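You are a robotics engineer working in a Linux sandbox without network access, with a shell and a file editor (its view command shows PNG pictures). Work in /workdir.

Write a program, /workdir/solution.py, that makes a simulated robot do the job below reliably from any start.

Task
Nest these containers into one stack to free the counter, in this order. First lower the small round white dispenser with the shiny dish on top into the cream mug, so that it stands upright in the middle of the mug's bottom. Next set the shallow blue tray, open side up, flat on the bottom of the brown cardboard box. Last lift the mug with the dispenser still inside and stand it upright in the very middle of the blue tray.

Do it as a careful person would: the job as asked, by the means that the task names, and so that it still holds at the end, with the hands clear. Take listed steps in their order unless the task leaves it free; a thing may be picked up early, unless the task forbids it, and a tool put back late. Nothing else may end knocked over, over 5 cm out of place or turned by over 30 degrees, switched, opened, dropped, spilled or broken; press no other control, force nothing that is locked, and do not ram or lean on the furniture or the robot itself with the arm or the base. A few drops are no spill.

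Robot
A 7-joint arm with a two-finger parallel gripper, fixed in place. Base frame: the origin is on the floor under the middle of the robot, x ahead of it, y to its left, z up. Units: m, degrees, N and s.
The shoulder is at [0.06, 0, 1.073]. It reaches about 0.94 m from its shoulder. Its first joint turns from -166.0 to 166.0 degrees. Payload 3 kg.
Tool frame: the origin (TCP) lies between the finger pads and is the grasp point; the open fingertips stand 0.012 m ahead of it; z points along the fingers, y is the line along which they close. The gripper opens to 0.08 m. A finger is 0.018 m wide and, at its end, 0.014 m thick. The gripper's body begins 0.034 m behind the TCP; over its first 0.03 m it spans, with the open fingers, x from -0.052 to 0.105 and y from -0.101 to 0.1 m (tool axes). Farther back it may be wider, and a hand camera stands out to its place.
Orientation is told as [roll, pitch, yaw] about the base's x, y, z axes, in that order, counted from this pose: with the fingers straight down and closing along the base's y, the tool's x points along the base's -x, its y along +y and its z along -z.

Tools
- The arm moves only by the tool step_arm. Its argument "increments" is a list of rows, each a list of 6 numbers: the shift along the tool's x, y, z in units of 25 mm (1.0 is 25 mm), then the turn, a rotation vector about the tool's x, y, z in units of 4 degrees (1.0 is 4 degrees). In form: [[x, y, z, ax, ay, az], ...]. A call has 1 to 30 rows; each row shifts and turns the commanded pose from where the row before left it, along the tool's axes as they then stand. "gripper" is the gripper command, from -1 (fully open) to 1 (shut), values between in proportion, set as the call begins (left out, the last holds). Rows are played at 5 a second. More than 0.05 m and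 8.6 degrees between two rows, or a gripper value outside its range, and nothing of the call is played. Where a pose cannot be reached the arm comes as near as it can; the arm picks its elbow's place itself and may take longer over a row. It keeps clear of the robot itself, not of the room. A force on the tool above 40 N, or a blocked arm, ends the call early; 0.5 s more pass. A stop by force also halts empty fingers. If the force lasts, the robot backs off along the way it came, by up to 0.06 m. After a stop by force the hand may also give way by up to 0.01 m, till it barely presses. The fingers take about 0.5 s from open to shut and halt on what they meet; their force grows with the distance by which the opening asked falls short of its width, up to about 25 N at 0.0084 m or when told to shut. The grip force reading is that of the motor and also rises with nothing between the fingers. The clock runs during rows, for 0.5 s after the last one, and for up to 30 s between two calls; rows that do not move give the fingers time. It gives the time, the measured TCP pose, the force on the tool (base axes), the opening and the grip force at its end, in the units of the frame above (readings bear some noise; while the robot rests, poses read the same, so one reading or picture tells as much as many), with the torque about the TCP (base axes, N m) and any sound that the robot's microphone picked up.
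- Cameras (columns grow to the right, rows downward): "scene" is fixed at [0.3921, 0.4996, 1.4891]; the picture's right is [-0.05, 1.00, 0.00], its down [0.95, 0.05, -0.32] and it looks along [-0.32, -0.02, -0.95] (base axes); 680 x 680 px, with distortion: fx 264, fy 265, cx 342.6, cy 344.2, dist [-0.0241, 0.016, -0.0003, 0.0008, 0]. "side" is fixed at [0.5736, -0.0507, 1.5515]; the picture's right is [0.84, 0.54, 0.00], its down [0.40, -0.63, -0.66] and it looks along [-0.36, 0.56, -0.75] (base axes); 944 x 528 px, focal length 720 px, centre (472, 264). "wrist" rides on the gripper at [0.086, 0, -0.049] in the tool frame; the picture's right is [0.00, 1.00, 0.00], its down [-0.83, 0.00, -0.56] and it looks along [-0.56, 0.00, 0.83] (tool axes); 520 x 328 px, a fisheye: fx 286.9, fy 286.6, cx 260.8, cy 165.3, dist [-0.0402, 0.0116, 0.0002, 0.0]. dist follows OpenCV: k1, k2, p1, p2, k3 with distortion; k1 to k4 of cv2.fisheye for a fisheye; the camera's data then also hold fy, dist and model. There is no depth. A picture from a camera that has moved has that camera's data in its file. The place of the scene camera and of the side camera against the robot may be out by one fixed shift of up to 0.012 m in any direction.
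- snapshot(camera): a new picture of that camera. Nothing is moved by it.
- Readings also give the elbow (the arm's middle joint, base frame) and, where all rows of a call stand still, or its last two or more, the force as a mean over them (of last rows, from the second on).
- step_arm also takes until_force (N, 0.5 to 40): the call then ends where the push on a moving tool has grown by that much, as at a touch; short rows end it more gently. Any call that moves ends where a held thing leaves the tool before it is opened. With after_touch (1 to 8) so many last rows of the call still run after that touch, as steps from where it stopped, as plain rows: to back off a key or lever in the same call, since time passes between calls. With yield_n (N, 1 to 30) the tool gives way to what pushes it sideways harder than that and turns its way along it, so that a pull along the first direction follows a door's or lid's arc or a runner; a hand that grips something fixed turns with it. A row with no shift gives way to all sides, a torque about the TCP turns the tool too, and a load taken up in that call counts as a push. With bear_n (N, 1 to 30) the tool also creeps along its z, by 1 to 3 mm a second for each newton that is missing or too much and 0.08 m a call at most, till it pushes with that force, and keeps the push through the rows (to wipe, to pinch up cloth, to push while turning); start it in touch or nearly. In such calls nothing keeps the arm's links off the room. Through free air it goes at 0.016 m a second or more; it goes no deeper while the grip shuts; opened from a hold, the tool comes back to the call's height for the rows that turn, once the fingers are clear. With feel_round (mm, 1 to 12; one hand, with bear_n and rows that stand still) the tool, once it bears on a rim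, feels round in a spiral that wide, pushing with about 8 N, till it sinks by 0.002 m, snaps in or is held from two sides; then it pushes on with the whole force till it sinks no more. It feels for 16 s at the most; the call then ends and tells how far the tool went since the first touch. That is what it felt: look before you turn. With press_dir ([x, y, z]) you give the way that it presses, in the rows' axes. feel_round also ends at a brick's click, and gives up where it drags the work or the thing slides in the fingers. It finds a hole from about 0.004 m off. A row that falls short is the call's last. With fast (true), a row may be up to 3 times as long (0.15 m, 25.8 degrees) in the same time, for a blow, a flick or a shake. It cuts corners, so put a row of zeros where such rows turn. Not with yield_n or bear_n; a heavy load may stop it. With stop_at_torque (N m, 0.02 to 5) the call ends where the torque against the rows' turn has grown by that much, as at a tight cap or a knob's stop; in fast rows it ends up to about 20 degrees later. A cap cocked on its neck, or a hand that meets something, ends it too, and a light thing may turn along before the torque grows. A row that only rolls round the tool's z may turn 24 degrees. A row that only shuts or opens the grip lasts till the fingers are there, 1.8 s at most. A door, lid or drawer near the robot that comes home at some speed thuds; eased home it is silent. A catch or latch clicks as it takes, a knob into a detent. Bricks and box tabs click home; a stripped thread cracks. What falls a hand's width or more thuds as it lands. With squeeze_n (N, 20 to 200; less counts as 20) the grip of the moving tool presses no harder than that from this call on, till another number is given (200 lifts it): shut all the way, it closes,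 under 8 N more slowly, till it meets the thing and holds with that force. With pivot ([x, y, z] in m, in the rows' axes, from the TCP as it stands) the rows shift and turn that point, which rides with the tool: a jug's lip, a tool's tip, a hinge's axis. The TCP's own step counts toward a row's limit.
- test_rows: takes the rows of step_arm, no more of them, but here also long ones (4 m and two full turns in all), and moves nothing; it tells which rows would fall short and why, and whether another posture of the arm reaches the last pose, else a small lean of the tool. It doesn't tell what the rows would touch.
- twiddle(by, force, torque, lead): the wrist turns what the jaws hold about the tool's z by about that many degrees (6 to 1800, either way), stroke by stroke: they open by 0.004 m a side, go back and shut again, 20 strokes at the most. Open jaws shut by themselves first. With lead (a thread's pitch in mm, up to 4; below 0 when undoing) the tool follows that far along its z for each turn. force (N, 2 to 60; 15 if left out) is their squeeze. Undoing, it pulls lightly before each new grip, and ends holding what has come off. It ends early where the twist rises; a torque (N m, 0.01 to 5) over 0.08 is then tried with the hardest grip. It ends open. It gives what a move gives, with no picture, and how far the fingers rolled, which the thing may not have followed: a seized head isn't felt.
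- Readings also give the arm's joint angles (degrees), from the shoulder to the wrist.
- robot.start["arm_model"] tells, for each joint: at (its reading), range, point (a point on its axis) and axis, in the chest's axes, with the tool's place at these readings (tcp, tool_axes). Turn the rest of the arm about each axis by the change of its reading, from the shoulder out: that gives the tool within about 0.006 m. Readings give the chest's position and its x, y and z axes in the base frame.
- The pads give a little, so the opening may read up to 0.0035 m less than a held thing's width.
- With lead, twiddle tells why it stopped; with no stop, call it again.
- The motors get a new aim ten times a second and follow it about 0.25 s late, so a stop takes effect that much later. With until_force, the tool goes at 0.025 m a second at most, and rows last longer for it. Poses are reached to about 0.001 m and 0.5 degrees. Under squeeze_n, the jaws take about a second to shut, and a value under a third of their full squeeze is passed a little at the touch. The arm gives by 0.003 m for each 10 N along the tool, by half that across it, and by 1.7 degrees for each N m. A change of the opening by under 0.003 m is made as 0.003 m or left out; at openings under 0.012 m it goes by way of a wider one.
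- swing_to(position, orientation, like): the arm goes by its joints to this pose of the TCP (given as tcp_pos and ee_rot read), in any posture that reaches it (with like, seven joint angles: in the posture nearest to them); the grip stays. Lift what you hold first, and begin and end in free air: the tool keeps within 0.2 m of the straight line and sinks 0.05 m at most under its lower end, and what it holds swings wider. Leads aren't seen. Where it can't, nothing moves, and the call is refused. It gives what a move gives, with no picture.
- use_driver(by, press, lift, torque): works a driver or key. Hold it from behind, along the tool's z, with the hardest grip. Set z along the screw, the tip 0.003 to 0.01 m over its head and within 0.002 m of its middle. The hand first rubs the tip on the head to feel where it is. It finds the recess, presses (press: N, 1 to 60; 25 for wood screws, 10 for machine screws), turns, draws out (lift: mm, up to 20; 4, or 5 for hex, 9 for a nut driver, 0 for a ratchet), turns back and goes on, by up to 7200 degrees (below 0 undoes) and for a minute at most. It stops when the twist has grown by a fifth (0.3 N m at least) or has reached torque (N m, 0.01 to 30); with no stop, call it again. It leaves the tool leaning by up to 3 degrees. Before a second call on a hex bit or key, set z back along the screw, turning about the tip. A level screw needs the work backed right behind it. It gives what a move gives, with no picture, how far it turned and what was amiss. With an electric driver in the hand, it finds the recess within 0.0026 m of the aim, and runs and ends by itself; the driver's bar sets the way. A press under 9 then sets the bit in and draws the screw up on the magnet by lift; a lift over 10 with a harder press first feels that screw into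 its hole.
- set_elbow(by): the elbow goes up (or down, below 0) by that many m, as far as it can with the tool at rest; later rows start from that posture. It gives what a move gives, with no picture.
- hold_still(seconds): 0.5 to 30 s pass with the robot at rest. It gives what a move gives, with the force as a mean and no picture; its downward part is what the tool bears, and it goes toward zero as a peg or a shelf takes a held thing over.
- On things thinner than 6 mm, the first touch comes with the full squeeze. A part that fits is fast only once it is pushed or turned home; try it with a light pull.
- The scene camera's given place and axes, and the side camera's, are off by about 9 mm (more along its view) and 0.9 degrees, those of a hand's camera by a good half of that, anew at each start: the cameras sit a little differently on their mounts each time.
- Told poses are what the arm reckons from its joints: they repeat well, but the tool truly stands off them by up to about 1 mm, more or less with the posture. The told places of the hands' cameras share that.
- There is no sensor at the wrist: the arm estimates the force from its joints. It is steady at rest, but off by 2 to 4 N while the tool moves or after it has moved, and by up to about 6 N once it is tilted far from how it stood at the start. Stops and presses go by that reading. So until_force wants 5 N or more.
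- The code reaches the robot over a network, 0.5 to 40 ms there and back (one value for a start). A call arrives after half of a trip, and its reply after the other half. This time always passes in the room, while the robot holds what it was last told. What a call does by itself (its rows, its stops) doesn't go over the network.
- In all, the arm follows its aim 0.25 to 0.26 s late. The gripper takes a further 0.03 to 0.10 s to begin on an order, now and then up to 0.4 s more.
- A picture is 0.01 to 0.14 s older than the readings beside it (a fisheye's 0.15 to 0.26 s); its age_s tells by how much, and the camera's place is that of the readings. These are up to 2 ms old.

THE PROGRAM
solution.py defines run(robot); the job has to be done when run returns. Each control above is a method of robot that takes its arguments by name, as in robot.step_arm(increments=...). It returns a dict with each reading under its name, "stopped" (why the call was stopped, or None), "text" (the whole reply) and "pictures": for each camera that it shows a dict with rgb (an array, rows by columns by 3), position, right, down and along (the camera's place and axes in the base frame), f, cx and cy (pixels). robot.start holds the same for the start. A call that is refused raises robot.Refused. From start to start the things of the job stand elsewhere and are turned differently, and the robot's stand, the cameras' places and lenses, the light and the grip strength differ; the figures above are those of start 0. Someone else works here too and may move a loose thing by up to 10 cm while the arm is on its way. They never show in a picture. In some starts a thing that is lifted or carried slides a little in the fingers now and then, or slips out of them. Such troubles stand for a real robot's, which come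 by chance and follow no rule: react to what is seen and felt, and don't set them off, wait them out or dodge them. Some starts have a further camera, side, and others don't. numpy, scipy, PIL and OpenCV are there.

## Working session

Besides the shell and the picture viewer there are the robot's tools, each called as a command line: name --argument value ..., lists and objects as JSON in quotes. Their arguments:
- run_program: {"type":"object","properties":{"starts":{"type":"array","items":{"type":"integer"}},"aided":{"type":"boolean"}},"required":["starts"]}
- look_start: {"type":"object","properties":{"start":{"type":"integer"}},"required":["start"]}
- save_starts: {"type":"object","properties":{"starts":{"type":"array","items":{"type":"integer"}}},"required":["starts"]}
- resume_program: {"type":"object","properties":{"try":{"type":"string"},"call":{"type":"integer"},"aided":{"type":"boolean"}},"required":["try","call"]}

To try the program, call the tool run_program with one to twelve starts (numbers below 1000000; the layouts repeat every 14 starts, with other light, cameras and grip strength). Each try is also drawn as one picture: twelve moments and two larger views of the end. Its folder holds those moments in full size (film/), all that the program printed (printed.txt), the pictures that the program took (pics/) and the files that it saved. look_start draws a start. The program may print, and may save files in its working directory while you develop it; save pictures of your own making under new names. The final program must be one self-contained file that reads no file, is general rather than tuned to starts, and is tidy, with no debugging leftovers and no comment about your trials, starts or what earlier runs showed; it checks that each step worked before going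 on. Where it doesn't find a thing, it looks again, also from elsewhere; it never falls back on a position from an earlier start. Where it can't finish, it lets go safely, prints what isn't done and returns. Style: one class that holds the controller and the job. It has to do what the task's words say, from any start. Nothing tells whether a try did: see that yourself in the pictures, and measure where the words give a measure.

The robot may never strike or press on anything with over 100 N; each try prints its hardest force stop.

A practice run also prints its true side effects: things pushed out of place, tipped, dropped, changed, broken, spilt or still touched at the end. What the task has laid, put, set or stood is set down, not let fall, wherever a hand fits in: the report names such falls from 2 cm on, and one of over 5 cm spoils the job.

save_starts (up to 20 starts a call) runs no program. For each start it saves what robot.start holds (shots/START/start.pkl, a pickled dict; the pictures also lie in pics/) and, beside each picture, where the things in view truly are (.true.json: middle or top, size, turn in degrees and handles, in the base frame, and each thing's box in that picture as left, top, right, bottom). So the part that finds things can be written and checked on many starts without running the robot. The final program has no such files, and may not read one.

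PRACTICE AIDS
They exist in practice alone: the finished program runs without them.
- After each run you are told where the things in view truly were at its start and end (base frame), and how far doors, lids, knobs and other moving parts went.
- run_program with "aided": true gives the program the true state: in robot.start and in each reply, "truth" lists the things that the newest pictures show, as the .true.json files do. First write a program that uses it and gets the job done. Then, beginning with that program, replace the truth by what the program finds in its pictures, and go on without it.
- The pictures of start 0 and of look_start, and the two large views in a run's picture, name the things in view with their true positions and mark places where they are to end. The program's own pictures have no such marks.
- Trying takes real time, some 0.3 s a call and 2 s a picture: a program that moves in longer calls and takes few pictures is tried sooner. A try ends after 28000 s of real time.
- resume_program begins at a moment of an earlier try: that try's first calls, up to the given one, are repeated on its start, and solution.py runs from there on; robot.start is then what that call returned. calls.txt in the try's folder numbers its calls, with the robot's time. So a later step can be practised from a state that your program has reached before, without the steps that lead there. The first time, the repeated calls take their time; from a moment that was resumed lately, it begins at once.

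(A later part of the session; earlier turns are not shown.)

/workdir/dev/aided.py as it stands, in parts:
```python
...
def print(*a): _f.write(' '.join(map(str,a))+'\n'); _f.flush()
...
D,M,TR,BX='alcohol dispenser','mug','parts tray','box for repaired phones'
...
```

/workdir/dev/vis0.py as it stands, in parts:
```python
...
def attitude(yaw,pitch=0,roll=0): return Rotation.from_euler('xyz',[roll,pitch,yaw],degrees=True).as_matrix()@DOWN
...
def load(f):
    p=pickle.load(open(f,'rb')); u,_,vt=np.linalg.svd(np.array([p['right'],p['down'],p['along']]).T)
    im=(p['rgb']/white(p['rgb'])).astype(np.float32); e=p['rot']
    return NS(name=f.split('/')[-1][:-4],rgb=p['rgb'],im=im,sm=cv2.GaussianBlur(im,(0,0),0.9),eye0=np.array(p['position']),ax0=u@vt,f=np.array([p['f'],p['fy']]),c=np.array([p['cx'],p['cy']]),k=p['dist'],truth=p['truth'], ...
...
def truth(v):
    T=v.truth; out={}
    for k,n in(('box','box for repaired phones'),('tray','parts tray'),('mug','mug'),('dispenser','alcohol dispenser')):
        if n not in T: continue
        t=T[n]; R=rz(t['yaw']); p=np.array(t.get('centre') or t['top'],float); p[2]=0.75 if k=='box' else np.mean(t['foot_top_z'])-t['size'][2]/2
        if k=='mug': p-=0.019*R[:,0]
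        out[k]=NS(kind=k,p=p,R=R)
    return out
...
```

```bash
cd /workdir && python3 - <<'E'
import sys,json; sys.path.insert(0,'dev')
from vis0 import *
np.set_printoptions(precision=2,suppress=True,linewidth=200)
A=[]
for s in range(20):
    st=pickle.load(open(f'shots/{s}/start.pkl','rb')); p=st['pictures']['wrist']; e=st['ee_rot']; R=attitude(e[2],e[1],e[0])
    ax=np.array([p['right'],p['down'],p['along']]).T; M=R.T@ax
    a=np.r_[(np.array(p['position'])-st['tcp_pos'])@R*1000,np.degrees(Rotation.from_matrix(M@np.array([[0,-0.8268,-0.5625],[1,0,0],[0,-0.5625,0.8268]]).T).as_rotvec())]; A.append(a); print(s,a,e,p['f'],p['cx'],p['cy'],p['rgb'].shape)
print(np.mean(A,0),np.std(A,0))
A=[]
for f in glob.glob('runs/00[56]*/v*.pkl'):
    v=load(f); M=v.R.T@v.ax0; A.append(np.r_[(v.eye0-v.tcp)@v.R*1000,np.degrees(Rotation.from_matrix(M@np.array([[0,-0.8268,-0.5625],[1,0,0],[0,-0.5625,0.8268]]).T).as_rotvec())])
print(np.median(A,0),np.std(A,0))
E
```

```text
0 [ 86.3   -0.4  -50.5    0.04   0.     0.02] [0.0, 0.0, 0.0] 286.9 260.8 165.3 (328, 520, 3)
1 [ 86.1    0.3  -50.     0.05  -0.03  -0.02] [0.0, 0.0, 0.0] 286.9 260.8 165.3 (328, 520, 3)
2 [ 86.49  -0.3  -50.35  -0.02  -0.04  -0.07] [0.0, 0.1, 0.0] 286.9 260.8 165.3 (328, 520, 3)
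3 [ 85.8    0.14 -49.9    0.04   0.09  -0.07] [0.1, 0.0, -0.1] 286.9 260.8 165.3 (328, 520, 3)
4 [ 86.1   -0.1  -50.1    0.08   0.07   0.03] [0.0, 0.0, 0.0] 286.9 260.8 165.3 (328, 520, 3)
5 [ 85.9    0.2  -50.3    0.01   0.03   0.03] [0.0, 0.0, 0.0] 286.9 260.8 165.3 (328, 520, 3)
6 [ 86.3    0.1  -50.    -0.     0.07   0.06] [0.0, 0.0, 0.0] 286.9 260.8 165.3 (328, 520, 3)
7 [ 84.98  -0.2  -47.85   0.02   0.01  -0.03] [0.0, 0.1, 0.0] 286.9 260.8 165.3 (328, 520, 3)
8 [ 86.5    0.4  -50.3    0.01  -0.02  -0.04] [0.0, 0.0, 0.0] 286.9 260.8 165.3 (328, 520, 3)
9 [ 88.     0.18 -49.2    0.09  -0.    -0.07] [0.1, 0.0, -0.2] 286.9 260.8 165.3 (328, 520, 3)
10 [ 85.61   0.6  -49.45   0.04   0.03   0.01] [0.0, -0.1, 0.0] 286.9 260.8 165.3 (328, 520, 3)
11 [ 85.71   0.45 -50.55   0.11  -0.02   0.02] [0.0, -0.1, 0.1] 286.9 260.8 165.3 (328, 520, 3)
12 [ 86.19   0.1  -49.85  -0.04  -0.03   0.04] [0.0, 0.1, 0.0] 286.9 260.8 165.3 (328, 520, 3)
13 [ 85.85   0.14 -50.2    0.05   0.03  -0.03] [0.1, 0.4, -0.1] 286.9 260.8 165.3 (328, 520, 3)
14 [ 85.71   0.19 -50.45  -0.02   0.01  -0.03] [0.1, -0.1, 0.0] 286.9 260.8 165.3 (328, 520, 3)
15 [ 85.61   0.   -50.55  -0.12   0.08   0.01] [0.0, -0.1, 0.0] 286.9 260.8 165.3 (328, 520, 3)
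16 [ 85.61  -0.34 -50.55  -0.03   0.06   0.11] [-0.1, -0.1, 0.3] 286.9 260.8 165.3 (328, 520, 3)
17 [ 86.19  -0.5  -50.75  -0.09   0.04  -0.07] [0.0, 0.1, 0.0] 286.9 260.8 165.3 (328, 520, 3)
18 [ 86.    -0.5  -50.     0.01   0.07  -0.02] [0.0, 0.0, 0.0] 286.9 260.8 165.3 (328, 520, 3)
19 [ 86.4    0.2  -50.9    0.05   0.04  -0.02] [0.0, 0.0, 0.0] 286.9 260.8 165.3 (328, 520, 3)
[ 86.07   0.03 -50.09   0.01   0.02  -0.01] [0.57 0.31 0.65 0.05 0.04 0.05]
[ 86.03   0.13 -50.05   0.01   0.03   0.  ] [0.71 0.28 0.65 0.05 0.05 0.05]
```

```bash
cd /workdir && python3 - <<'E'
import sys,json; sys.path.insert(0,'dev')
from vis0 import *
np.set_printoptions(precision=3,suppress=True,linewidth=200)
for s in range(14):
    f=sorted(glob.glob(f'runs/00[56]_start{s}/v*.pkl'))[2]; v=load(f); th=truth(v); st=pickle.load(open(f'shots/{s}/start.pkl','rb'))
    S=np.array(st['arm_model']['joints'][1]['point'] if isinstance(st['arm_model'],dict) and 'joints' in st['arm_model'] else [0.06,0,0])
    print(s,st['chest position'],np.array(st['tcp_pos']),' '.join('%s r%.2f a%4.0f y%4.0f'%(k[:4],np.hypot(t.p[0]-.06,t.p[1]),np.degrees(np.arctan2(t.p[1],t.p[0]-.06)),np.degrees(np.arctan2(t.R[1,0],t.R[0,0]))) for k,t in th.items()),'md %.3f'%np.linalg.norm(th['mug'].p-th['dispenser'].p))
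print(st['arm_model']); print(st.keys())
E
```

```text
0 [0.0001, 0.0001, 1.0733] [0.002 0.485 1.085] box r0.69 a  43 y   0 tray r0.80 a  64 y -91 mug r0.49 a  40 y -91 disp r0.39 a  51 y 116 md 0.130
1 [0.0001, 0.0001, 1.073] [0.286 0.392 1.152] box r0.70 a  43 y   0 tray r0.83 a  71 y -56 mug r0.39 a  46 y  30 disp r0.60 a  58 y -64 md 0.230
2 [0.0001, -0.0, 1.0729] [0.443 0.263 1.116] box r0.76 a  48 y   0 tray r0.84 a  62 y -93 mug r0.39 a  39 y   5 disp r0.56 a  56 y -70 md 0.217
3 [-0.0, -0.0001, 1.0732] [0.096 0.371 1.112] box r0.75 a  43 y   0 tray r0.74 a  66 y 114 mug r0.55 a  40 y-101 disp r0.65 a  58 y  20 md 0.216
4 [0.0001, -0.0002, 1.073] [0.394 0.215 1.125] box r0.75 a  43 y   0 tray r0.81 a  66 y 140 mug r0.38 a  45 y  20 disp r0.56 a  64 y -93 md 0.239
5 [0.0001, 0.0002, 1.073] [0.077 0.528 1.109] box r0.70 a  47 y   0 tray r0.68 a  69 y  84 mug r0.39 a  33 y  90 disp r0.48 a  56 y 136 md 0.192
6 [-0.0, 0.0, 1.073] [0.456 0.214 1.063] box r0.71 a  44 y   0 tray r0.65 a  68 y  71 mug r0.42 a  49 y-180 disp r0.49 a  57 y 108 md 0.099
7 [0.0001, 0.0002, 1.0729] [0.47  0.073 1.104] box r0.70 a  49 y-179 tray r0.65 a  67 y  74 mug r0.39 a  37 y -30 disp r0.48 a  46 y-131 md 0.118
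8 [-0.0, -0.0001, 1.0731] [0.139 0.457 1.155] box r0.65 a  39 y   0 tray r0.65 a  64 y  13 mug r0.36 a  40 y-121 disp r0.47 a  57 y -36 md 0.160
9 [-0.0, -0.0001, 1.0729] [0.366 0.167 1.128] box r0.68 a  42 y   0 tray r0.66 a  61 y  -4 mug r0.42 a  43 y 158 disp r0.56 a  57 y -34 md 0.183
10 [-0.0001, 0.0001, 1.0729] [0.201 0.506 1.106] box r0.71 a  46 y   0 tray r0.89 a  69 y -22 mug r0.51 a  52 y-132 disp r0.59 a  60 y -60 md 0.111
11 [-0.0001, -0.0002, 1.073] [ 0.477 -0.125  1.08 ] box r0.73 a  -1 y -45 tray r0.85 a  24 y-113 mug r0.44 a  -7 y -56 disp r0.54 a   0 y 119 md 0.118
12 [-0.0001, -0.0, 1.0728] [0.367 0.423 1.068] box r0.82 a  43 y   0 tray r0.66 a  57 y  -7 mug r0.45 a  45 y -63 disp r0.59 a  49 y -11 md 0.138
13 [-0.0, -0.0001, 1.0732] [0.457 0.051 1.139] box r0.68 a  -1 y -45 tray r0.75 a  22 y-162 mug r0.37 a -11 y 154 disp r0.57 a  10 y  44 md 0.266
{'at': [5.83, -28.35, 1.17, 136.87, 0.73, 71.83, 6.76], 'range': [[-164.0, 164.0], [-99.0, 99.0], [-164.0, 164.0], [6.0, 174.0], [-164.0, 164.0], [-33.0, 179.0], [-209.0, 119.0]], 'point': [[0.06, 0.0, 0.0], [0.06, 0.0, 0.0], [-0.0893, -0.0152, 0.2781], [-0.0172, -0.0062, 0.3173], [0.3703, 0.04, 0.2735], [0.3703, 0.04, 0.2735], [0.4571, 0.0503, 0.166]], 'axis': [[0.0, 0.0, 1.0], [-0.1016, 0.9948, 0.0], [-0.4724, -0.0482, 0.8801], [-0.1195, 0.9928, -0.0097], [0.9418, 0.1102, -0.3177], [-0.1155, 0.9933, 0.0023], [-0.0065, 0.0016, -1.0]], 'slides': [False, False, False, False, False, False, False], 'tcp': [0.4564, 0.0505, 0.066], 'tool_axes': [[-1.0, 0.0023, 0.0065], [0.0023, 1.0, 0.0016], [-0.0065, 0.0016, -1.0]]}
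dict_keys(['stopped', 'text', 'time', 'tcp_pos', 'ee_rot', 'contact_force', 'torque', 'width', 'grip_force', 'joint angles', 'elbow', 'chest position', 'chest axes', 'pictures', 'arm_model'])
```

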